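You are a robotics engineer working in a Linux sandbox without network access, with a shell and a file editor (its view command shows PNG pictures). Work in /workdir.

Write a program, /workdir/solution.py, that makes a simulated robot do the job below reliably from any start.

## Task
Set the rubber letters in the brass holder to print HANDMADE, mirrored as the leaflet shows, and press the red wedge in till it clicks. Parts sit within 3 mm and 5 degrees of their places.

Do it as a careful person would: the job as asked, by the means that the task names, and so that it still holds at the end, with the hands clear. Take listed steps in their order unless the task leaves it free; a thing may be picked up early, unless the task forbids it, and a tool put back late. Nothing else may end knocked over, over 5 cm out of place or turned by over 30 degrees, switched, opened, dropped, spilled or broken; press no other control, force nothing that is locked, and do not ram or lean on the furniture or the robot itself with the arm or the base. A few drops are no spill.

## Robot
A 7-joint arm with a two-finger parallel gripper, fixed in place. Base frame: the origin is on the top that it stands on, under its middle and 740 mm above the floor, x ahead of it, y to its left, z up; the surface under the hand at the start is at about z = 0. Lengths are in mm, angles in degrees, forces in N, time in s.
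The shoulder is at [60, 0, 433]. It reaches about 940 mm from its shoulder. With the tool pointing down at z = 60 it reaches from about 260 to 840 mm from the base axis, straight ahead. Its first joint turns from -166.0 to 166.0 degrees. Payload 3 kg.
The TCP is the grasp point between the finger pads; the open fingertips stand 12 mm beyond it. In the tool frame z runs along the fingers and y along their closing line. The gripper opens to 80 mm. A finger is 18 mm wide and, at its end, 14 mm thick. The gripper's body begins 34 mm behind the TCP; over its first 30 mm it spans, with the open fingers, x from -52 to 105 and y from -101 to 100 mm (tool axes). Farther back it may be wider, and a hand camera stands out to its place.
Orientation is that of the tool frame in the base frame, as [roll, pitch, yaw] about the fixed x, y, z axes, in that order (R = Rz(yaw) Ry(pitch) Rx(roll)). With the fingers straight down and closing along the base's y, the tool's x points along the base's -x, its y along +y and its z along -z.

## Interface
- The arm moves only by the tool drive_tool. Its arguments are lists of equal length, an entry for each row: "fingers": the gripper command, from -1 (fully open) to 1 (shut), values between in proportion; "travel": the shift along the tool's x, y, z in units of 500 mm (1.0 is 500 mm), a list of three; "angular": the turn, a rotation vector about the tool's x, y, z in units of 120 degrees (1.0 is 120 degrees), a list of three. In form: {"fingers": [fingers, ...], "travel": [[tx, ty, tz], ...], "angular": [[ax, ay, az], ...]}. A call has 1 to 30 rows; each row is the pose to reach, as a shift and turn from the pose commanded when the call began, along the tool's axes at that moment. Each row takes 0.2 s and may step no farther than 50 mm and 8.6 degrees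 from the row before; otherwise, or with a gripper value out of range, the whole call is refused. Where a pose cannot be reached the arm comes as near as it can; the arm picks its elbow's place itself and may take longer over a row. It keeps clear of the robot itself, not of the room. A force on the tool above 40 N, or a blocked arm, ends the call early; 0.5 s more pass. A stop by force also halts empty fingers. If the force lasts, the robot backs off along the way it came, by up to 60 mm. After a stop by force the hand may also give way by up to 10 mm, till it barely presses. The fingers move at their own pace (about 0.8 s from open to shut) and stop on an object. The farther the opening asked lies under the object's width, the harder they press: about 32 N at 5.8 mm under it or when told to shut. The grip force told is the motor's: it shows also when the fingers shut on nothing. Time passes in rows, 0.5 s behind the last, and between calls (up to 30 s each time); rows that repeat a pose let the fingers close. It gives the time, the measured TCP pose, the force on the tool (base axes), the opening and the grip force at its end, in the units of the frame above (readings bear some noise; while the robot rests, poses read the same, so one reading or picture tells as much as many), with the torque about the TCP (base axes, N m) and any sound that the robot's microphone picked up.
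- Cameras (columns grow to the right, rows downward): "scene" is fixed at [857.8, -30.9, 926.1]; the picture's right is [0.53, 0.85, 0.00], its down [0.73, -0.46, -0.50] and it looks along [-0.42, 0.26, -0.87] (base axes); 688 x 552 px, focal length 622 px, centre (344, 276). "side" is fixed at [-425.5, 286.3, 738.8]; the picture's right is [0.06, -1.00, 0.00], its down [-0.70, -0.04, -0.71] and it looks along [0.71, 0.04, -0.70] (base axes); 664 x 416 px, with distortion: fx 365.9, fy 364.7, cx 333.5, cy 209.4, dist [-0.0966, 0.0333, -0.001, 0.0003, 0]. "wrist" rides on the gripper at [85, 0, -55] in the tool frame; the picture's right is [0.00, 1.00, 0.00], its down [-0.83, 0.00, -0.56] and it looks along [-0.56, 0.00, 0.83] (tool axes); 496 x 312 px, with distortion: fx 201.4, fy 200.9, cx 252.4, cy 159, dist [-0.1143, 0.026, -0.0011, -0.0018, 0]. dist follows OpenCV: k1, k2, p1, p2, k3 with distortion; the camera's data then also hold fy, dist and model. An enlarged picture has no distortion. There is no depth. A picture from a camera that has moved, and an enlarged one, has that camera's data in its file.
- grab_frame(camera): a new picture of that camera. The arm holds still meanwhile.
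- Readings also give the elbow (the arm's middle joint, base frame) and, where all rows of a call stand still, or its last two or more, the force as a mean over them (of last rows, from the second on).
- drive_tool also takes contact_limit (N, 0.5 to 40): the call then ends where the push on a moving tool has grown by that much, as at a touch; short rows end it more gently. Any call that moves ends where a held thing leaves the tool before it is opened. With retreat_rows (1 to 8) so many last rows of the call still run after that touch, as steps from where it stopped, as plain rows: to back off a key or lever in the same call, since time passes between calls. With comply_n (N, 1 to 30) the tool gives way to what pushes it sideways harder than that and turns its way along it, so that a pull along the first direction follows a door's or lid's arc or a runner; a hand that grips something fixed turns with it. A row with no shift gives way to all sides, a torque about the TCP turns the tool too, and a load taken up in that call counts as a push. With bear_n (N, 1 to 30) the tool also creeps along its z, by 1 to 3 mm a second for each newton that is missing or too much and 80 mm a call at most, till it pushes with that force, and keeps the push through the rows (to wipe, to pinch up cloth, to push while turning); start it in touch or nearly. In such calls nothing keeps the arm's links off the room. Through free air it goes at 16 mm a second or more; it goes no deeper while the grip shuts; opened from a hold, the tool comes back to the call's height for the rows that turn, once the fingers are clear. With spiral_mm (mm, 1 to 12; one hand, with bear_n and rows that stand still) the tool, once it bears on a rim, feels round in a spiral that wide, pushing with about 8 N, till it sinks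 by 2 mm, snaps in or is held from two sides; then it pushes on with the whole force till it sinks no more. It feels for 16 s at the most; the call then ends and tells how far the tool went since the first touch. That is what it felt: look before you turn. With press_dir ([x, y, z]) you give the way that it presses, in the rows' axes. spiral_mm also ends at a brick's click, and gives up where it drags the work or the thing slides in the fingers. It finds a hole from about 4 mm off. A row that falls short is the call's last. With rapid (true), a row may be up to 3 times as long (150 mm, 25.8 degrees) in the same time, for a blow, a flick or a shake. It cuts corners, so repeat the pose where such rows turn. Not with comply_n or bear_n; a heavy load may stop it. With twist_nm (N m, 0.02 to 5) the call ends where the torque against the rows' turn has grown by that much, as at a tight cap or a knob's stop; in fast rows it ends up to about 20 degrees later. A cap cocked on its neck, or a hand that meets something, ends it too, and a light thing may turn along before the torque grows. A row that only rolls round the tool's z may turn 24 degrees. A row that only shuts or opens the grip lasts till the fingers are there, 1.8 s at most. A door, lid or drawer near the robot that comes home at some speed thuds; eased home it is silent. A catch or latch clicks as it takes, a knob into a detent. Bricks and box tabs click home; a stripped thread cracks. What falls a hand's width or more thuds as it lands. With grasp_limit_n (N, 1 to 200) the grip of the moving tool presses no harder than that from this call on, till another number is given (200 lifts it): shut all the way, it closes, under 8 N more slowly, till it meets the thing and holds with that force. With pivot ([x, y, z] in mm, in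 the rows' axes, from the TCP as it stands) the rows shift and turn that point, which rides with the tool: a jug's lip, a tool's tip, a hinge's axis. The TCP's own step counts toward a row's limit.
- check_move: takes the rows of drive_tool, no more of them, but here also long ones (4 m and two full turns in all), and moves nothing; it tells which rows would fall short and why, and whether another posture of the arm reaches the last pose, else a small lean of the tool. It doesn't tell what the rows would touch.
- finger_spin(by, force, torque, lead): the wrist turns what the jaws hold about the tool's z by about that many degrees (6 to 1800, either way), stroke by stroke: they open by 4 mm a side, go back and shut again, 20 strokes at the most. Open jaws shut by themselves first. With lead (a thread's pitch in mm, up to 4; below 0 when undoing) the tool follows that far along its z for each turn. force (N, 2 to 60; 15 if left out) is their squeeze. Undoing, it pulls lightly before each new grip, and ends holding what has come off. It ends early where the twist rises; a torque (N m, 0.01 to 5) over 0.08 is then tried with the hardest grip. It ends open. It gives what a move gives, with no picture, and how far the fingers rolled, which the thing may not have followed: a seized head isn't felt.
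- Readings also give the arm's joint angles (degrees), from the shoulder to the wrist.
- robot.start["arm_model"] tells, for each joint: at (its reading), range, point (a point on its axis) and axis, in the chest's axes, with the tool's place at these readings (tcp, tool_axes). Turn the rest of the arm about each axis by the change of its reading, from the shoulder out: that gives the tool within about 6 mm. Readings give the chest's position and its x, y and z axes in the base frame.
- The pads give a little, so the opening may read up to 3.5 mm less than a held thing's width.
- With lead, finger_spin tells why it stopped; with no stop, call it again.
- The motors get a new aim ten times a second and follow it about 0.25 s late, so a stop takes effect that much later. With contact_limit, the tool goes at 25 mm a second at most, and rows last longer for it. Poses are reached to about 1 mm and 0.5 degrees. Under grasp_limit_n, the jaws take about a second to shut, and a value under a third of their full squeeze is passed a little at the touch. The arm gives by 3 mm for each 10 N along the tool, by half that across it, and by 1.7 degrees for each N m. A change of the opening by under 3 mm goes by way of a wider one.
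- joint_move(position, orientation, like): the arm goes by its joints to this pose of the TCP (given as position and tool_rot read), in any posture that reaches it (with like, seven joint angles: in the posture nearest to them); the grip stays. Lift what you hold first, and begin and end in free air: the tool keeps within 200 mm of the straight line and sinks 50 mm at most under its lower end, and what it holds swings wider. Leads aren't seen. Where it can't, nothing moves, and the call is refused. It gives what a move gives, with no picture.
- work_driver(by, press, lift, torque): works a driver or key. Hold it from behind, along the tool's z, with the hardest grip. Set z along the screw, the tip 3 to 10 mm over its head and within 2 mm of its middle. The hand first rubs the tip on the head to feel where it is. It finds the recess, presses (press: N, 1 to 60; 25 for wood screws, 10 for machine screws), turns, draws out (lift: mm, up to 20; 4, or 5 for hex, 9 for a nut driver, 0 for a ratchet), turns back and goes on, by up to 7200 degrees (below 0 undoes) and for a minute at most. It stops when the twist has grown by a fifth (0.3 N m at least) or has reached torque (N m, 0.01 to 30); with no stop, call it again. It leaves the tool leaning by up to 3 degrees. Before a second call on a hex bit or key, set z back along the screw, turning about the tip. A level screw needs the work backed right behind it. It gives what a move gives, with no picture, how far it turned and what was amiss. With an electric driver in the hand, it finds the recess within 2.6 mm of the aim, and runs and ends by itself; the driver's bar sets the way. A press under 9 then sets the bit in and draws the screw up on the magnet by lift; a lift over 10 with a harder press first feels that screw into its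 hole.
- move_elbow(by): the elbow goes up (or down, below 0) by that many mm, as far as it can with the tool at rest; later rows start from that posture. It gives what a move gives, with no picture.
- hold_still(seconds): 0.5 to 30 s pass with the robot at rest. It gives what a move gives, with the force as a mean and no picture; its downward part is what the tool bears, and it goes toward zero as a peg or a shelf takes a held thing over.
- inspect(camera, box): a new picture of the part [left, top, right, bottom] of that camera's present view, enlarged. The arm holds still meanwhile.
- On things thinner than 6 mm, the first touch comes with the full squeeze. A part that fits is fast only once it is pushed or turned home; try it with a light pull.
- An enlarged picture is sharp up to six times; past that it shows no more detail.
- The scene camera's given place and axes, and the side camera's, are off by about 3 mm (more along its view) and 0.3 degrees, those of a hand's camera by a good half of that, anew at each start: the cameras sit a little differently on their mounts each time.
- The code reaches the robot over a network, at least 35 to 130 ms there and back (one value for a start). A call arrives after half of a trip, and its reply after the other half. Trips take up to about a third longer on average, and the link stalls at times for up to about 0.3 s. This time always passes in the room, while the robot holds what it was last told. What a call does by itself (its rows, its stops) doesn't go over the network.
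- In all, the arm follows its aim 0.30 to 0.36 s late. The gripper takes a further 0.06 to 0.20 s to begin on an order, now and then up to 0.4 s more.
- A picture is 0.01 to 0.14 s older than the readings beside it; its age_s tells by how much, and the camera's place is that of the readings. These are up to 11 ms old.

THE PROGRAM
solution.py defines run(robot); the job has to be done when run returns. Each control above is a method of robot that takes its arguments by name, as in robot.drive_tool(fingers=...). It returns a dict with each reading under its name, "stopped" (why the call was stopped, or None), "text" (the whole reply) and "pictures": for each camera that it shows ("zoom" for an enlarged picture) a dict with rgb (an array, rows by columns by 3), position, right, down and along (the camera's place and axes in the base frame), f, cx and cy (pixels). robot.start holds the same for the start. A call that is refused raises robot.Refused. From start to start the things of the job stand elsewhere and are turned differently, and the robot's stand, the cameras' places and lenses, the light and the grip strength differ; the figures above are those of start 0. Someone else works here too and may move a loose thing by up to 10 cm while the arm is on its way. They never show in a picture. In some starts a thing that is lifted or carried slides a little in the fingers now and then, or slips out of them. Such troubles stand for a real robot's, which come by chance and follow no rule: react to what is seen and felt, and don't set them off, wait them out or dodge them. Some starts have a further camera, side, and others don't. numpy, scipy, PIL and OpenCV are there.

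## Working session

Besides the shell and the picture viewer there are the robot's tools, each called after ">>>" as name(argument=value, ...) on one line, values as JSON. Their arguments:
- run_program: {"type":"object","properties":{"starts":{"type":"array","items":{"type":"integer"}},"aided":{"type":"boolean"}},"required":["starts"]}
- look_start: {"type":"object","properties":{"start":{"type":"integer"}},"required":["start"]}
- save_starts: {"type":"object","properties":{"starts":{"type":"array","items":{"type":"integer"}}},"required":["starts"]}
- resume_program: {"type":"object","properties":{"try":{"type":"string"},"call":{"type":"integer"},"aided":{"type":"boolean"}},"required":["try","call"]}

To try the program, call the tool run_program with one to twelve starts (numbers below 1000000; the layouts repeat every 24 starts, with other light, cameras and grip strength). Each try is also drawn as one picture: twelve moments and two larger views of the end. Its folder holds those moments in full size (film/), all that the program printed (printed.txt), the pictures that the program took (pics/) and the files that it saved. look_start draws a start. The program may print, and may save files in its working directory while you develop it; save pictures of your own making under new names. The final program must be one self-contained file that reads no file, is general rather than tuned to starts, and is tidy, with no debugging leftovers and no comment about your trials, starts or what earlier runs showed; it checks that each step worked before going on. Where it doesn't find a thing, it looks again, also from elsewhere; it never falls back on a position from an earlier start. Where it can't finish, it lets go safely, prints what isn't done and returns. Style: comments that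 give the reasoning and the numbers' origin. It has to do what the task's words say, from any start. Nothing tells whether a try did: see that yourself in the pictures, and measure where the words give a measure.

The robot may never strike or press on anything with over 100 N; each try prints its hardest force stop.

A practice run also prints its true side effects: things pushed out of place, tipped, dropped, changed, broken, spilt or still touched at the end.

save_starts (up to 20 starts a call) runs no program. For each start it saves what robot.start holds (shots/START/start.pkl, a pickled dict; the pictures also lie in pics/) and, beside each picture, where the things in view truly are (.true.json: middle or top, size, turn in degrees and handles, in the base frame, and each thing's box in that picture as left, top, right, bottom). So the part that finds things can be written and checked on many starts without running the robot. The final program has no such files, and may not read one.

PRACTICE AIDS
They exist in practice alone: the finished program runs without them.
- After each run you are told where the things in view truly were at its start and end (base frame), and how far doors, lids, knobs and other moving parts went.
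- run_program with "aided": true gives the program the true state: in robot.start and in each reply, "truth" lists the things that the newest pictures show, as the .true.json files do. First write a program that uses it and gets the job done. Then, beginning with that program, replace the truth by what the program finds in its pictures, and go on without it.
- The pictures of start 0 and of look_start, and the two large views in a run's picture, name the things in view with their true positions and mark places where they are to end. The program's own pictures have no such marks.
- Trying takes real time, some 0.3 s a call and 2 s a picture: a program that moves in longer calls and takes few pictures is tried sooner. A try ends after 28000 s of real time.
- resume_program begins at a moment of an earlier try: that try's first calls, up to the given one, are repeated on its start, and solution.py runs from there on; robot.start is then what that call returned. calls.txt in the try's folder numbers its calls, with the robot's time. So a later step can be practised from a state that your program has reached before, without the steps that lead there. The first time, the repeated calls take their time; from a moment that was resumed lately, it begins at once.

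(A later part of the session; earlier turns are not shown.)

View /workdir/pics/z.png

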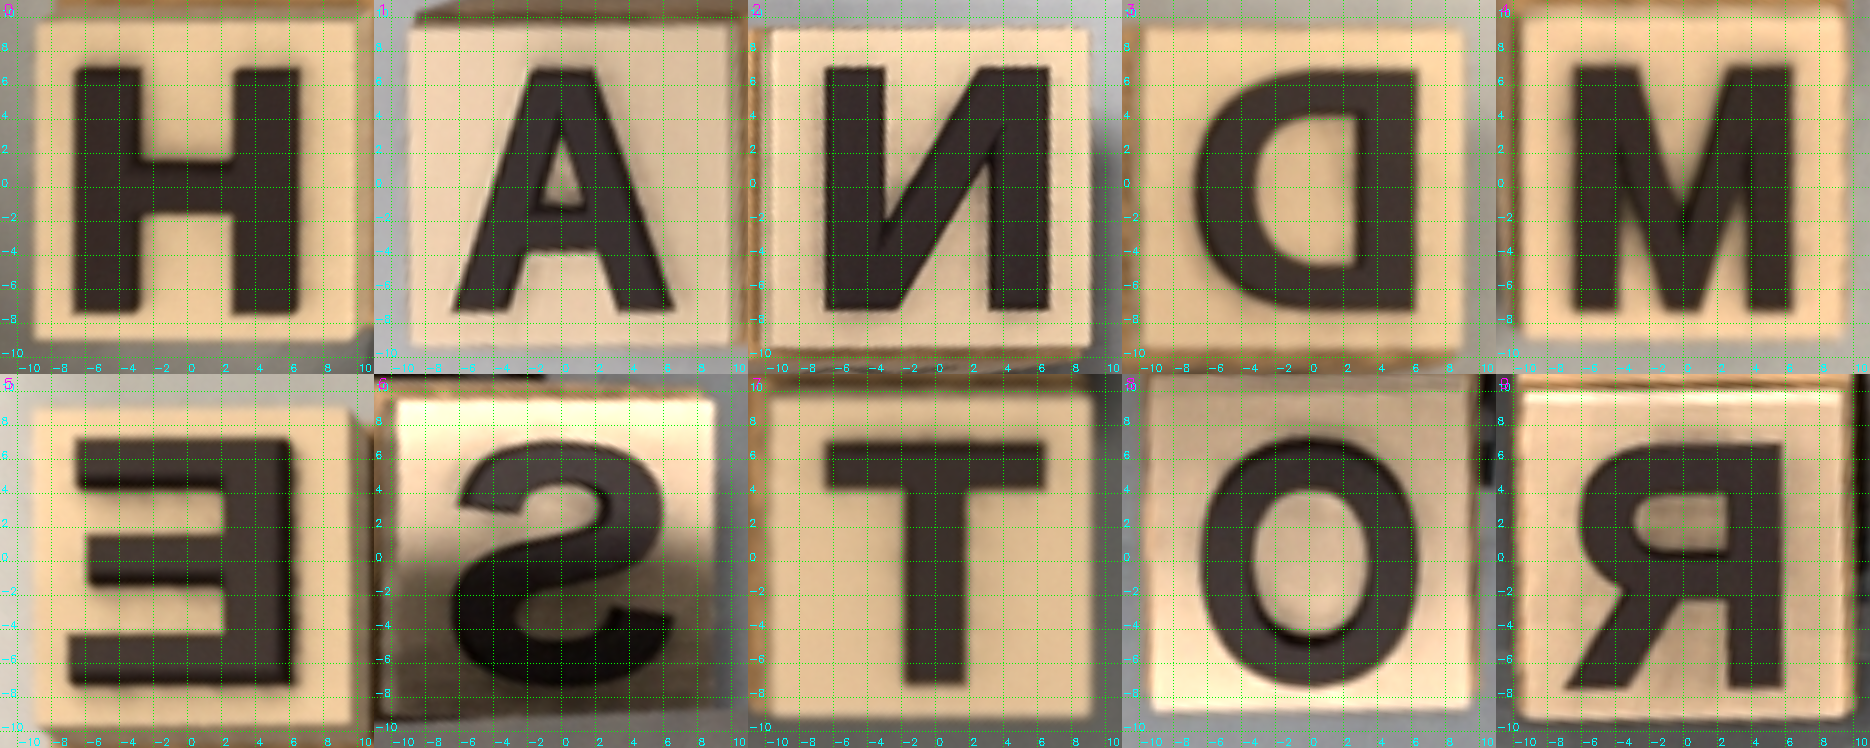

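```bash
cd /workdir; ls -la . src dev data; wc -l src/*.py; cat src/10_base.py
```

```text
.:
total 88
drwxr-xr-x 10 agent agent  4096 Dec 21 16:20 .
drwxr-xr-x 22 root  root   4096 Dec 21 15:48 ..
drwxr-xr-x  2 agent agent  4096 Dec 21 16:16 __pycache__
drwxr-xr-x  2 agent agent  4096 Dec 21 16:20 data
drwxr-xr-x  2 agent agent  4096 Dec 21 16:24 dev
drwxr-xr-x  2 agent agent  4096 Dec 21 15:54 pics
drwxr-xr-x 10 agent agent  4096 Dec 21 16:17 runs
drwxr-xr-x 26 agent agent  4096 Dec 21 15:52 shots
-rw-r--r--  1 agent agent 44965 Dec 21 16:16 solution.py
drwxr-xr-x  2 agent agent  4096 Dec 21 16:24 src
drwxr-xr-x  3 agent agent  4096 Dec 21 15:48 start0
-rw-r--r--  1 agent agent   752 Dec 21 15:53 tab.py

data:
total 59932
drwxr-xr-x  2 agent agent     4096 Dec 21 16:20 .
drwxr-xr-x 10 agent agent     4096 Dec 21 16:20 ..
-rw-r--r--  1 agent agent 16731983 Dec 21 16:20 d11.pkl
-rw-r--r--  1 agent agent 14873102 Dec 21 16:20 d12.pkl
-rw-r--r--  1 agent agent 15802601 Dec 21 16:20 d18.pkl
-rw-r--r--  1 agent agent 13943657 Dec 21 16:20 d3.pkl

dev:
total 84
drwxr-xr-x  2 agent agent  4096 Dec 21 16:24 .
drwxr-xr-x 10 agent agent  4096 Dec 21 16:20 ..
-rwxr-xr-x  1 agent agent   174 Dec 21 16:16 build.sh
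-rw-r--r--  1 agent agent  2912 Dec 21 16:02 kin0.py
-rw-r--r--  1 agent agent  4010 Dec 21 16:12 leaf.pkl
-rw-r--r--  1 agent agent  1009 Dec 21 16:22 lib.py
-rw-r--r--  1 agent agent   814 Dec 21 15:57 mont.py
-rw-r--r--  1 agent agent   770 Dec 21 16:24 mounts.pkl
-rw-r--r--  1 agent agent  1653 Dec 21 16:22 t_dims.py
-rw-r--r--  1 agent agent   872 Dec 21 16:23 t_dims2.py
-rw-r--r--  1 agent agent  1336 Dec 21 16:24 t_dims3.py
-rw-r--r--  1 agent agent  1931 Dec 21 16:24 t_dims4.py
-rw-r--r--  1 agent agent   550 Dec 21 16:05 t_leaf.py
-rw-r--r--  1 agent agent 18372 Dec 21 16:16 table.py
-rw-r--r--  1 agent agent  1479 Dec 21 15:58 u.py
-rw-r--r--  1 agent agent  3219 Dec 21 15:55 x0.py
-rw-r--r--  1 agent agent  1643 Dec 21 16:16 x1.py

src:
total 48
drwxr-xr-x  2 agent agent  4096 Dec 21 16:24 .
drwxr-xr-x 10 agent agent  4096 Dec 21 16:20 ..
-rw-r--r--  1 agent agent  4379 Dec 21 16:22 10_base.py
-rw-r--r--  1 agent agent  4096 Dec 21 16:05 20_leaflet.py
-rw-r--r--  1 agent agent  7717 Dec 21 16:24 30_fit.py
-rw-r--r--  1 agent agent 16512 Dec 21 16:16 50_arm.py
  127 src/10_base.py
   71 src/20_leaflet.py
  145 src/30_fit.py
  314 src/50_arm.py
  657 total
"""Sets the rubber letters in the brass holder to print HANDMADE and locks them with the wedge.

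Lengths are in mm, angles in degrees, forces in N. A pose is a 4 x 4 matrix into the base frame.
"""
import itertools

import cv2
import numpy as np
from scipy.optimize import minimize
from scipy.spatial import ConvexHull
from scipy.spatial.transform import Rotation


# ---------------------------------------------------------------------------------------------
# Poses and pictures
# ---------------------------------------------------------------------------------------------

def pose(at=(0, 0, 0), rot=None):
    out = np.eye(4)
    out[:3, 3] = at
    if rot is not None:
        out[:3, :3] = rot
    return out


def shift(x=0.0, y=0.0, z=0.0):
    return pose((x, y, z))


def turn(axis, angle):
    return pose(rot=Rotation.from_euler(axis, angle, degrees=True).as_matrix())


def nudge(step):
    """The pose of a small step: three shifts and a rotation vector."""
    return pose(step[:3], Rotation.from_rotvec(step[3:6], degrees=True).as_matrix())


def step_of(T):
    return np.r_[T[:3, 3], Rotation.from_matrix(T[:3, :3]).as_rotvec(degrees=True)]


def inverse(T):
    return pose(-T[:3, :3].T @ T[:3, 3], T[:3, :3].T)


def apply(T, points):
    return np.asarray(points, float) @ T[:3, :3].T + T[:3, 3]


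def heading(vector):
    return np.degrees(np.arctan2(vector[1], vector[0]))


def length(vector):
    return np.linalg.norm(vector, axis=-1)


def apart(A, B):
    """Distance and angle between two poses."""
    step = step_of(inverse(A) @ B)
    return length(step[:3]), length(step[3:])


def corners(low, high):
    return np.array(list(itertools.product(*zip(low, high))), float)


def sample(image, pixels):
    """Bilinear values of an image at an array of pixels, shaped (rows, columns, 2)."""
    pixels = np.clip(pixels, -1e4, 1e4).astype(np.float32)
    return cv2.remap(image, pixels, None, cv2.INTER_LINEAR, borderMode=cv2.BORDER_REPLICATE)


def blur(image, sigma):
    return cv2.GaussianBlur(image, (0, 0), sigma)


class View:
    """A picture as a pinhole camera would take it, with the camera's pose."""

    def __init__(self, picture, mount=None):
        axes = np.array([picture["right"], picture["down"], picture["along"]], float).T
        self.told = pose(picture["position"], Rotation.from_matrix(axes).as_matrix())
        self.pose = self.told if mount is None else self.told @ mount
        self.K = np.array([[picture["f"], 0, picture["cx"]],
                           [0, picture.get("fy") or picture["f"], picture["cy"]], [0, 0, 1]], float)
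        self.dist = np.array(picture["dist"] if picture.get("dist") is not None else np.zeros(5))
        rgb = np.ascontiguousarray(picture["rgb"][..., :3])
        if self.dist.any():
            rgb = cv2.undistort(rgb, self.K, self.dist)
        self.rgb = rgb.astype(np.float32)
        self.size = np.array(rgb.shape[1::-1])

    @property
    def eye(self):
        return self.pose[:3, 3]

    def depth(self, points):
        return apply(inverse(self.pose), points)[..., 2]

    def scale(self, point):
        """Pixels for each mm at that point."""
        return self.K[0, 0] / max(self.depth(point), 1.0)

    def project(self, points):
        rays = apply(inverse(self.pose), points) @ self.K.T
        return rays[..., :2] / np.maximum(rays[..., 2:], 1e-3)

    def shows(self, points, border=0):
        pixels = self.project(points)
        return ((pixels >= border) & (pixels <= self.size - 1 - border)).all(-1) & (self.depth(points) > 1)

    def on_level(self, pixels, z):
        """Where the rays through these pixels meet the height z."""
        pixels = np.asarray(pixels, float)
        rays = np.concatenate([pixels, np.ones_like(pixels[..., :1])], -1)
        rays = rays @ np.linalg.inv(self.K).T @ self.pose[:3, :3].T
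        return self.eye + rays * (z - self.eye[2]) / np.minimum(rays[..., 2:], -1e-6)

    def flatten(self, image, plane, cell, size, border=cv2.BORDER_REPLICATE):
        """An image of this view, resampled in cells on the xy plane of a pose, from its origin."""
        local = inverse(self.pose) @ plane
        warp = self.K @ np.c_[local[:3, :2] * cell, local[:3, 3]]
        return cv2.warpPerspective(image, warp, size, flags=cv2.INTER_LINEAR | cv2.WARP_INVERSE_MAP,
                                   borderMode=border)
```

```bash
cd /workdir; cat src/20_leaflet.py src/30_fit.py
```

```text
# ---------------------------------------------------------------------------------------------
# The leaflet: it is the one tall thing among the parts, and it tells how the bench runs
# ---------------------------------------------------------------------------------------------

# Its frame: the origin is the middle of its lower edge, x runs along it, y points to the wall.
# The sheet is an A3 page that leans back at 62 degrees on a stand 193 mm deep.
SHEET_WIDTH, SHEET_HEIGHT, SHEET_SLOPE, STAND_DEPTH = 420, 297, 62, 193
# The title and the twelve drawings as strokes on the sheet, as measured on rectified pictures.
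SHEET_STROKES = [(-182, 284, -20, 284), (-181, 227, -114, 213), (-49, 208, -8, 201), (41, 210, 92, 201),
                 (132, 212, 191, 202), (-180, 128, -110, 115), (-88, 129, -12, 116), (13, 129, 79, 117),
                 (113, 129, 170, 119), (-191, 41, -142, 32), (-90, 41, -51, 34), (16, 56, 84, 44),
                 (115, 45, 185, 45)]


def sheet_pattern(cell):
    """How much darker than its surroundings each cell of the sheet is."""
    ink = np.zeros((SHEET_HEIGHT, SHEET_WIDTH), np.float32)
    for u0, v0, u1, v1 in SHEET_STROKES:
        cv2.line(ink, (u0 + SHEET_WIDTH // 2, v0), (u1 + SHEET_WIDTH // 2, v1), 1.0, 22)
    ink = blur(ink, 0.6 * cell) - blur(ink, 25)
    ink = ink[cell:-cell:cell, cell:-cell:cell]
    return ink - ink.mean()


def sheet_match(view, blue, frame, pattern, cell, slide=0):
    """Correlation of a view with the sheet, for each cell that the frame may slide along its x."""
    plane = frame @ turn("x", SHEET_SLOPE) @ shift(cell - SHEET_WIDTH / 2 - slide * cell, cell)
    if apply(inverse(plane), view.eye)[2] < 40:
        return np.zeros(2 * slide + 1)
    flat = view.flatten(blue, plane, cell, (pattern.shape[1] + 2 * slide, pattern.shape[0]),
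                        cv2.BORDER_CONSTANT)
    along = apply(plane, np.outer(np.arange(flat.shape[1]), (cell, 0, 0)) + (0, SHEET_HEIGHT / 2, 0))
    seen = ((flat > 2.5) & (view.depth(along) > 60)).astype(np.float32)
    around = blur(flat * seen, 25 / cell) / (blur(seen, 25 / cell) + 1e-3)
    ink = np.clip(around - flat, -0.2, 0.4) * seen
    # The floor under the energy keeps a bare wall from matching by its noise.
    energy = np.convolve((ink * ink).sum(0), np.ones(pattern.shape[1]), "valid") + 0.003 * pattern.size
    return cv2.matchTemplate(ink, pattern, cv2.TM_CCORR)[0] / np.sqrt(energy * (pattern ** 2).sum())


def locate_leaflet(views, guess=None):
    """The leaflet's frame and the best correlation that a view has with it."""
    blues = [blur(np.log(view.rgb[..., 2] + 15), 1.2) for view in views]

    def refine(frame, cell):
        pattern = sheet_pattern(cell)

        def matches(step):
            moved = frame @ shift(*step[:2]) @ turn("z", step[2])
            return np.array([sheet_match(v, b, moved, pattern, cell)[0] for v, b in zip(views, blues)])

        found = minimize(lambda step: -(np.maximum(matches(step), 0) ** 2).sum(), np.zeros(3),
                         method="Nelder-Mead",
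                         options=dict(initial_simplex=np.vstack([np.zeros(3), np.diag([8, 8, 2.0])]),
                                      xatol=0.3, fatol=1e-3))
        return -found.fun, frame @ shift(*found.x[:2]) @ turn("z", found.x[2]), matches(found.x).max()

    guesses = [guess]
    if guess is None:
        # It faces the robot from within the arm's reach; every such place is tried in coarse steps.
        cell, slide, tried = 12, 70, []
        pattern = sheet_pattern(cell)
        for yaw, away in itertools.product(range(0, 360, 4), range(200, 860, 14)):
            frame = turn("z", yaw) @ shift(y=away)
            score = sum(np.maximum(sheet_match(v, b, frame, pattern, cell, slide), 0) ** 2
                        for v, b in zip(views, blues))
            tried.append((score.max(), frame @ shift((score.argmax() - slide) * cell)))
        guesses = [frame for _, frame in sorted(tried, key=lambda entry: -entry[0])[:6]]
    return max((refine(frame, 6) for frame in guesses), key=lambda entry: entry[0])[1:]


# ---------------------------------------------------------------------------------------------
# Fitting solid models to the edges in pictures
# ---------------------------------------------------------------------------------------------

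class Shape:
    """Convex parts, and outlines drawn on them, as points along their edges.

    An outline is a closed polygon with the normal of the face that bears it.
    """

    def __init__(self, parts, outlines=(), pitch=1.5):
        self.vertices = np.vstack(parts)
        self.planes, lines = [], []
        for part in parts:
            planes = np.unique(ConvexHull(part).equations.round(5), axis=0)
            self.planes.append(planes)
            on_plane = np.abs(part @ planes[:, :3].T + planes[:, 3]) < 1e-2
            for a, b in itertools.combinations(range(len(part)), 2):
                normals = planes[on_plane[a] & on_plane[b], :3]
                if len(normals) == 2:
                    lines.append((part[a], part[b], *normals))
        for polygon, normal in outlines:
            lines += [(a, b, normal, normal) for a, b in zip(polygon, np.roll(polygon, -1, 0))]
        rows = []
        for a, b, first, second in lines:
            count = int(round(length(b - a) / pitch))
            rows += [(a + (b - a) * (k + 0.5) / count, (b - a) / length(b - a), first, second)
                     for k in range(count)]
        self.points, self.along, *self.normals = np.array(rows, float).transpose(1, 0, 2)

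    def hides(self, eye, points):
        """Whether the shape is between an eye and each point, all in its own frame."""
        hidden = np.zeros(len(points), bool)
        for planes in self.planes:
            start = points @ planes[:, :3].T + planes[:, 3] + 0.15  # a point on a face is not hidden by it
            rate = (eye - points) @ planes[:, :3].T
            cross = -start / np.where(np.abs(rate) < 1e-9, 1e-9, rate)
            enter = np.where(rate < 0, cross, 0).max(1).clip(0)
            hidden |= enter < np.where(rate >= 0, cross, 1).min(1).clip(None, 1)
        return hidden

    def edges(self, view, T, screens=(), bold=False):
        """The edge points that a view shows, with their normals in the picture.

        Screens are other shapes, with their poses, that may be in the way. Soft creases between
        two faces that are both in view are left out: they hardly show. The bold edges are the
        outer contour and the outlines.
        """
        eye = apply(inverse(T), view.eye)
        first, second = (((eye - self.points) * normal).sum(1) > 0 for normal in self.normals)
        bend = (self.normals[0] * self.normals[1]).sum(1)
        keep = (first | second) & ~(first & second & (bend > 0.5) & (bend < 0.999))
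        keep &= ~self.hides(eye, self.points) & view.shows(apply(T, self.points), 3)
        if bold:
            behind = self.points + (self.points - eye)
            keep &= (bend > 0.999) | ((first ^ second) & ~self.hides(eye, behind))
        for shape, frame in screens:
            keep &= ~shape.hides(apply(inverse(frame), view.eye), apply(inverse(frame) @ T, self.points))
        points = self.points[keep]
        along = view.project(apply(T, points + 0.2 * self.along[keep])) - view.project(apply(T, points))
        return points, along[:, ::-1] * (1, -1) / (length(along)[:, None] + 1e-9)


def tints(rgb):
    """Red over blue and red over green, as logarithms, which a shadow hardly changes."""
    logs = np.log(rgb + 8)
    return logs[..., :1] - logs[..., 2:0:-1]


def find_edges(view, pixels, normals, reach, by_tint):
    """For each point, the offset along its normal of the likeliest edge, and that edge's contrast.

    Tint alone passes over shadows and highlights; plain colours place an edge without bias.
    """
    sigma = max(0.8, reach / 7)
    offsets = np.linspace(-reach - sigma, reach + sigma, 41)
    profile = sample(blur(view.rgb, sigma), pixels[:, None] + offsets[:, None] * normals[:, None])
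    if by_tint:
        profile = 0.5 * tints(profile)
    else:
        profile = profile @ np.array([[0.25, 0.25, 0.25], [1.2, 0, -1.2], [1.2, -1.2, 0]]).T
        profile /= profile[..., :1].mean(1, keepdims=True) + 20
    slope = length(np.gradient(profile, offsets, axis=1)) * sigma
    peak = (slope[:, 1:-1] >= slope[:, :-2]) & (slope[:, 1:-1] > slope[:, 2:])
    best = (peak * np.sqrt(slope[:, 1:-1]) * np.exp(-0.7 * (offsets[1:-1] / reach) ** 2)).argmax(1)
    rows = np.arange(len(pixels))
    before, at, after = (slope[rows, best + k] for k in range(3))
    between = np.clip(0.5 * (after - before) / (2 * at - before - after + 1e-9), -0.5, 0.5)
    return offsets[best + 1] + between * (offsets[1] - offsets[0]), at * peak[rows, best]


def fit(views, shape, T, spread, axes=np.eye(3), reaches=(3, 2, 1.2, 0.8, 0.6), screens=(), mount=None):
    """Moves a shape till its edges lie on those in the views; gives its pose and the share that do.

    The spread says how far it may be from T: three shifts and three turns along the given axes.
    Each round looks for edges within one of the reaches; the wide ones use only the bold edges and
    tint, so as not to catch on a parallel edge nearby. With a mount, the hand camera's place is
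    solved for too and given as a third result.
    """
    frame = pose(T[:3, 3], axes)
    # The hand camera is said to be off by about 1.7 mm and 0.17 degrees.
    spread = np.array([*spread, *([2, 2, 2, 0.2, 0.2, 0.2] if mount is not None else [])], float)
    state = np.r_[np.zeros(6), step_of(mount) if mount is not None else []]

    def placed(state):
        if mount is not None:
            for view in views:
                view.pose = view.told @ nudge(state[6:])
        return frame @ nudge(state) @ inverse(frame) @ T

    def across(state):
        """Where each edge point lies along its normal, in mm."""
        now = placed(state)
        return np.concatenate([(view.project(apply(now, points)) * normals).sum(1) / scale
                               for view, points, normals, scale in seen])

    share = 0.0
    for reach in reaches:
        now, seen, offsets, contrast = placed(state), [], [], []
        for view in views:
            points, normals = shape.edges(view, now, screens, bold=reach > 1.5)
            if len(points):
                scale = view.scale(apply(now, points.mean(0)))
                found = find_edges(view, view.project(apply(now, points)), normals, max(reach * scale, 2),
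                                   by_tint=reach > 1.5)
                seen.append((view, points, normals, scale))
                offsets.append(found[0] / scale)
                contrast.append(found[1])
        if sum(map(len, offsets)) < 20:
            share = 0.0
            break
        offsets, contrast, here = np.concatenate(offsets), np.concatenate(contrast), across(state)
        slopes = np.array([across(state + 0.01 * unit) - here for unit in np.eye(len(state))]).T / 0.01
        # Sensor noise gives contrasts up to about 0.015. An edge point counts as good to 0.4 mm,
        # more than its own noise, as neighbours err alike.
        trust, step = np.clip((contrast - 0.012) / 0.04, 0, 1), np.zeros(len(state))
        for _ in range(5):
            weights = trust / (1 + ((offsets - slopes @ step) / (0.35 * reach)) ** 2) ** 2 / 0.4 ** 2
            step = np.linalg.solve(slopes.T * weights @ slopes + np.diag(spread ** -2),
                                   slopes.T @ (weights * offsets) - state / spread ** 2)
        state = state + step
        share = np.mean(np.exp(-((offsets - slopes @ step) / 0.3) ** 2) * (contrast > 0.02))
    return (placed(state), share) + ((nudge(state[6:]),) if mount is not None else ())
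```

```bash
cd /workdir; cat src/50_arm.py
```

```text
# ---------------------------------------------------------------------------------------------
# The arm, the hand and what they must keep clear of
# ---------------------------------------------------------------------------------------------

def box(frame, low, high):
    """An obstacle: the pose of its middle and its half sizes."""
    low, high = np.array(low, float), np.array(high, float)
    return frame @ pose((low + high) / 2), (high - low) / 2


def gap_to(obstacle, points):
    """Distance of points from an obstacle, below 0 inside it."""
    middle, half = obstacle
    over = np.abs((points - middle[:3, 3]) @ middle[:3, :3]) - half
    return length(np.maximum(over, 0)) + np.minimum(over.max(-1), 0)


def skin(low, high, pitch):
    """Points all over the faces of a box."""
    axes = [np.linspace(a, b, max(2, int(np.ceil((b - a) / pitch)) + 1)) for a, b in zip(low, high)]
    points = np.array(list(itertools.product(*axes)))
    return points[(np.isclose(points, low) | np.isclose(points, high)).any(1)]


# The robot's own stand, measured in rectified pictures: the raised plate, its foot, the post on it
# and the arm's first links.
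PLATE = box(np.eye(4), (-200, -130, 74), (150, 210, 101))
STAND = [PLATE, box(np.eye(4), (-90, -95, 0), (120, 95, 75)),
         box(np.eye(4), (-210, 120, 100), (-120, 210, 1100)),
         box(np.eye(4), (-95, -95, 100), (135, 95, 480))]

# The hand in the tool frame. Its body is 34 mm behind the TCP and widens towards the wrist; the
# camera is a 26 mm cube on a stalk, and a black box sits opposite. The sizes are the robot's data,
# refined by pictures and by touching the bench with the hand tilted.
CAMERA = shift(85, 0, -55) @ turn("y", -34.3) @ turn("z", 90)
HAND = np.vstack([skin((-22, -102, -60), (22, 102, -34), 15), skin((-33, -105, -150), (33, 105, -70), 35),
                  skin((-52, -21, -90), (-22, 21, -43), 15),
                  apply(CAMERA, skin((-13, -13, -26), (13, 13, 0), 13)),
                  np.linspace((35, 0, -100), (90, 0, -66), 5)])
FINGERTIP = 12


def finger_points(opening):
    one = np.vstack([skin((-9, 0, -8), (9, 14, FINGERTIP), 7), skin((-11, 3, -34), (11, 27, -16), 12)])
    one = one + (0, opening / 2, 0)
    return np.vstack([one, one * (1, -1, 1)])


def tool_down(yaw, tilt=0.0):
    """The tool's turn with its camera towards yaw; a tilt above 0 lifts the camera."""
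    return turn("z", yaw) @ turn("x", 180) @ turn("y", tilt)


class Kinematics:
    """The arm's model from robot.start, for many postures at once."""

    def __init__(self, start):
        model, chest = start["arm_model"], np.array(start["chest position"], float)
        self.zero = np.array(model["at"], float)
        self.points = np.array(model["point"], float) + chest
        self.axes = np.array(model["axis"], float)
        self.axes /= length(self.axes)[:, None]
        self.tool = pose(np.array(model["tcp"]) + chest, np.array(model["tool_axes"], float).T)
        # 7 degrees of each range are kept for corrections; the elbow stays well short of stretched.
        self.low, self.high = (np.array(model["range"], float) + (7, -7)).T
        self.low[3] = 38

    def forward(self, joints):
        """Tool poses, and each joint's point and axis."""
        joints = np.atleast_2d(joints)
        chain = np.tile(np.eye(4), (len(joints), 1, 1))
        link, points, axes = chain.copy(), [], []
        for point, axis, angle in zip(self.points, self.axes, (joints - self.zero).T):
            points.append(chain[:, :3, :3] @ point + chain[:, :3, 3])
            axes.append(chain[:, :3, :3] @ axis)
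            link[:, :3, :3] = Rotation.from_rotvec(np.outer(angle, axis), degrees=True).as_matrix()
            link[:, :3, 3] = point - link[:, :3, :3] @ point
            chain = chain @ link
        return chain @ self.tool, np.stack(points, 1), np.stack(axes, 1)

    def solve(self, goals, seed=None):
        """Postures for tool poses, with the elbow up if it can be, and whether each was reached."""
        goals = np.reshape(goals, (-1, 4, 4))
        if seed is None:
            joints = np.tile([0.0, 30, 0, 110, 0, 40, 0], (len(goals), 1))
            joints[:, 0] = heading((goals[:, :3, 3] - self.points[0]).T)
            joints[:, 6] = (joints[:, 0] - heading(goals[:, :3, 1].T) + 90 + 225) % 360 - 225
        else:
            joints = np.array(np.broadcast_to(seed, (len(goals), 7)), float)
        rounds = 40 if seed is None else 14
        for count in range(rounds):
            joints = np.clip(joints, self.low, self.high)
            tools, points, axes = self.forward(joints)
            # A lever of 300 mm makes shifts and turns (in radians) comparable.
            turns = goals[:, :3, :3] @ tools[:, :3, :3].transpose(0, 2, 1)
            error = np.hstack([(goals - tools)[:, :3, 3] / 300, Rotation.from_matrix(turns).as_rotvec()])
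            slope = np.concatenate([np.cross(axes, tools[:, None, :3, 3] - points) / 300, axes], 2)
            solver = slope @ np.linalg.inv(slope.transpose(0, 2, 1) @ slope + 1e-3 * np.eye(6))
            pull = -np.radians(joints) * (0, 0, 0.5, 0, 0.1, 0, 0) * (count < rounds - 10)
            step = pull + np.einsum("nij,nj->ni", solver, error - np.einsum("nij,ni->nj", slope, pull))
            joints = joints + np.degrees(step / np.maximum(1, np.abs(step).max(1, keepdims=True) / 0.3))
        joints = np.clip(joints, self.low, self.high)
        return joints, (length(error) < 0.003) & (np.abs(joints[:, 2]) < 45)

    def balls(self, joints):
        """Balls that cover the wrist and the forearm: their middles and radii."""
        tools, points, axes = self.forward(joints)
        elbow, wrist, across = points[:, 3], points[:, 5], axes[:, 5]
        middles = [tools[:, :3, 3] - back * tools[:, :3, 2] for back in (150, 200, 245)]
        middles += [wrist + side * across for side in (-55, 0, 55)]
        middles += [wrist + share * (elbow - wrist) for share in (0.33, 0.66, 1.0)]
        return np.stack(middles, 1), np.array([52, 52, 52, 65, 65, 65, 100, 85, 100])


class Room:
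    """The stand, the leaflet, and the walls and the shelf, which the leaflet's frame gives."""

    def __init__(self, kinematics, leaflet):
        self.kinematics, self.leaflet = kinematics, leaflet
        self.sheet = box(leaflet @ turn("x", SHEET_SLOPE), (-SHEET_WIDTH / 2 - 3, -5, -STAND_DEPTH),
                         (SHEET_WIDTH / 2 + 3, SHEET_HEIGHT + 3, 3))
        # The bench ends at walls 200 mm behind the leaflet's edge and 750 mm to its right, and a shelf
        # on brackets is 590 mm above it. The leaflet stands up to 4 degrees askew, hence the margins.
        self.walls = [self.sheet, box(leaflet, (-2000, 170, 0), (2000, 600, 2000)),
                      box(leaflet, (710, -2000, 0), (1200, 600, 2000)),
                      box(leaflet, (-2000, -50, 570), (2000, 600, 900)),
                      box(leaflet, (-2000, 30, 490), (2000, 600, 600))]

    def on_bench(self, points, border=0):
        local = apply(inverse(self.leaflet), points)
        return ((np.abs(local[..., 0]) < 700 - border) & (local[..., 1] > -560 + border)
                & (local[..., 1] < 160 - border))

    def in_sight(self, eyes, point):
        """Whether neither the stand nor the leaflet is between these eyes and a point."""
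        line = point + np.linspace(0.02, 1, 50)[:, None, None] * (np.atleast_2d(eyes) - point)
        return np.min([gap_to(obstacle, line).min(0) for obstacle in STAND + [self.sheet]], 0) > 4

    def hand_gap(self, tools, points, obstacles):
        """For each tool pose, the least distance of points that ride with it from the obstacles."""
        spots = points @ tools[:, :3, :3].transpose(0, 2, 1) + tools[:, None, :3, 3]
        gaps, reach = np.full(len(tools), 100.0), length(points).max()
        for obstacle in obstacles:
            near = gap_to(obstacle, tools[:, :3, 3]) - reach < gaps
            if near.any():
                gaps[near] = np.minimum(gaps[near], gap_to(obstacle, spots[near]).min(1))
        return gaps

    def arm_gap(self, joints):
        middles, radii = self.kinematics.balls(joints)
        gaps = [gap_to(obstacle, middles) for obstacle in self.walls + STAND[:3]] + [middles[..., 2]]
        column = gap_to(STAND[3], middles[:, :6]) - radii[:6]
        return np.minimum((np.min(gaps, 0) - radii).min(1), column.min(1))

    def free_gap(self, joints, load):
        """The room that postures leave on all sides, with all loose things counted 55 mm high."""
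        tools = self.kinematics.forward(joints)[0]
        floor = box(np.eye(4), (-3000, -3000, -500), (3000, 3000, 55))
        points = np.vstack([HAND, load])
        return np.minimum(self.hand_gap(tools, points, self.walls + STAND + [floor]), self.arm_gap(joints))


class Stuck(Exception):
    """A step cannot be done."""


class Arm:
    """The robot's controls, in terms of poses."""

    def __init__(self, robot):
        self.robot, self.kinematics = robot, Kinematics(robot.start)
        self.room = None
        self.reply, self.opening_asked = robot.start, 80.0
        self.load = np.zeros((0, 3))
        self.mount = np.eye(4)
        self.lens = View(robot.start["pictures"]["wrist"])

    @property
    def tool(self):
        angles = Rotation.from_euler("xyz", self.reply["tool_rot"], degrees=True)
        return pose(self.reply["position"], angles.as_matrix())

    @property
    def joints(self):
        return np.array(self.reply["joint angles"], float)

    def drive(self, steps, **options):
        """One call of drive_tool; each row is a shift and a rotation vector in the tool's axes."""
        steps = np.atleast_2d(steps).astype(float)
        self.reply = self.robot.drive_tool(fingers=[float(1 - self.opening_asked / 40)] * len(steps),
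                                           travel=(steps[:, :3] / 500).tolist(),
                                           angular=(steps[:, 3:] / 120).tolist(), **options)
        return not self.reply["stopped"]

    def move(self, goal, row=25.0, **options):
        """A straight move in rows of that length; false if it was stopped on the way."""
        while True:
            step = step_of(inverse(self.tool) @ goal)
            rows = int(max(1, np.ceil(length(step[:3]) / row), np.ceil(length(step[3:]) / 6)))
            if not self.drive(np.outer(np.arange(1, min(rows, 30) + 1) / rows, step), **options):
                return False
            if rows <= 30:
                return True

    def settle(self, goal, within=0.35):
        """Trims the pose. The joints have about 0.5 mm of play, so full corrections would overshoot."""
        for _ in range(5):
            step = step_of(inverse(self.tool) @ goal)
            if length(step[:2]) < within and abs(step[2]) < 2 * within and length(step[3:]) < 0.5:
                break
            self.drive(step * (0.6 if length(step[:3]) < 2 else 1.0))

    def grip(self, opening):
        self.opening_asked = float(np.clip(opening, 0, 80))
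        self.drive(np.zeros(6))
        self.drive(np.zeros((2, 6)))
        return self.reply["opening"]

    def body(self):
        return np.vstack([finger_points(self.reply["opening"]), self.load])

    def route(self, end):
        """Postures that lead to a posture through free air, or None."""
        begin, body = self.joints, self.body()
        # An end of the way may itself be tight, as next to the plate; the rest need be no freer.
        margin = min(20, self.room.free_gap(np.array([begin, end]), body).min() - 3)

        def free(a, b):
            line = np.linspace(a, b, int(np.abs(b - a).max() / 3) + 3)
            tools = self.kinematics.forward(line)[0]
            if len(self.load) and (gap_to(PLATE, tools[:, :3, 3] * (1, 1, 0) + (0, 0, 90)) < 0).any():
                return False  # what slips out over the plate would be out of reach
            return self.room.free_gap(line, body).min() > margin

        if free(begin, end):
            return [end]
        # Detours: over each end, higher and at a middling distance from the shoulder.
        shoulder = self.kinematics.points[0] * (1, 1, 0)

        def over(joints):
            tool = self.kinematics.forward(joints)[0][0]
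            out = (tool[:3, 3] - shoulder) * (1, 1, 0)
            goals = [pose(shoulder + out / length(out) * radius + (0, 0, z)) @ tool_down(heading(out) + 180)
                     for z in (160, 240, 320) for radius in (np.clip(length(out), 330, 620), 400, 320)]
            upright, reached = self.kinematics.solve(goals)
            upright = upright[reached]
            turned = upright.copy()
            turned[:, 6] = joints[6]
            lifted, reached = self.kinematics.solve([shift(z=z) @ tool for z in (50, 110, 200)], joints)
            return [joints] + [q for q in [*lifted[reached], *turned, *upright] if free(joints, q)]

        pairs = itertools.product(over(begin), over(end))
        for a, b in sorted(pairs, key=lambda p: length(p[0] - begin) + length(p[1] - p[0]) + length(end - p[1])):
            if free(a, b):
                return [q for q in (a, b) if q is not begin and q is not end] + [end]
        return None

    def travel(self, end):
        """Goes to a posture through free air; false if there is no way or the move was stopped."""
        way = self.route(end)
        for target in way or []:
            begin = self.joints
            # Short legs keep the arm on the line in joint space that was checked.
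            legs = int(np.ceil(max(np.abs(target - begin)[:6].max() / 40, abs(target - begin)[6] / 120, 1)))
            for joints in np.linspace(begin, target, legs + 1)[1:]:
                tool = self.kinematics.forward(joints)[0][0]
                angles = Rotation.from_matrix(tool[:3, :3]).as_euler("xyz", degrees=True)
                try:
                    self.reply = self.robot.joint_move(position=tool[:3, 3].tolist(),
                                                       orientation=angles.tolist(), like=joints.tolist())
                except self.robot.Refused:
                    return False
                if self.reply["stopped"]:
                    return False
        return way is not None

    def look_from(self, point, distance, elevations, azimuths=range(0, 360, 20)):
        """Takes the hand camera to the nearest free place that has the point in plain view."""
        goals, costs = [], []
        for azimuth, (rank, elevation), aside, farther in itertools.product(
                azimuths, enumerate(elevations), (0, -20), (1, 1.3)):
            eye = apply(turn("z", azimuth) @ turn("y", -elevation), (distance * farther, 0, 0)) + point
            # With the tool straight down the camera looks down at 56 degrees.
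            goals.append(pose(eye) @ tool_down(azimuth, elevation - 56 + aside) @ pose(-CAMERA[:3, 3]))
            costs.append(60 * rank + 200 * (farther - 1))
        goals = np.array(goals)
        joints, good = self.kinematics.solve(goals)
        good &= self.room.free_gap(joints, self.body()) > 12
        good &= self.room.in_sight((goals @ CAMERA)[:, :3, 3], np.asarray(point, float))
        costs = np.array(costs) + length((joints - self.joints) * (1, 1, 1, 1, 1, 1, 0.5))
        return any(self.travel(joints[i]) for i in np.argsort(costs)[np.sort(good[np.argsort(costs)].nonzero()[0])][:4])

    def camera(self):
        """The hand camera as it stands now, for aiming."""
        self.lens.pose = self.tool @ CAMERA @ self.mount
        return self.lens

    def frame(self):
        return View(self.robot.grab_frame(camera="wrist")["pictures"]["wrist"], self.mount)

    def zoom(self, points, border):
        """An enlarged picture of these points, with that many mm round them; None if out of view."""
        lens, points = self.camera(), np.atleast_2d(points)
        if not lens.shows(points.mean(0), 4):
            return None
        rays = apply(inverse(lens.pose), points)
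        pixels = cv2.projectPoints(rays, np.zeros(3), np.zeros(3), lens.K, lens.dist)[0][:, 0]
        half = (pixels.max(0) - pixels.min(0)) / 2 + border * lens.scale(points.mean(0))
        half = lens.size * np.clip((half / lens.size).max(), 1 / 12, 0.49)  # sharp up to six times
        middle = np.clip((pixels.max(0) + pixels.min(0)) / 2, half, lens.size - half)
        edges = [int(round(value)) for value in (*(middle - half), *(middle + half))]
        return View(self.robot.inspect(camera="wrist", box=edges)["pictures"]["zoom"], self.mount)
```

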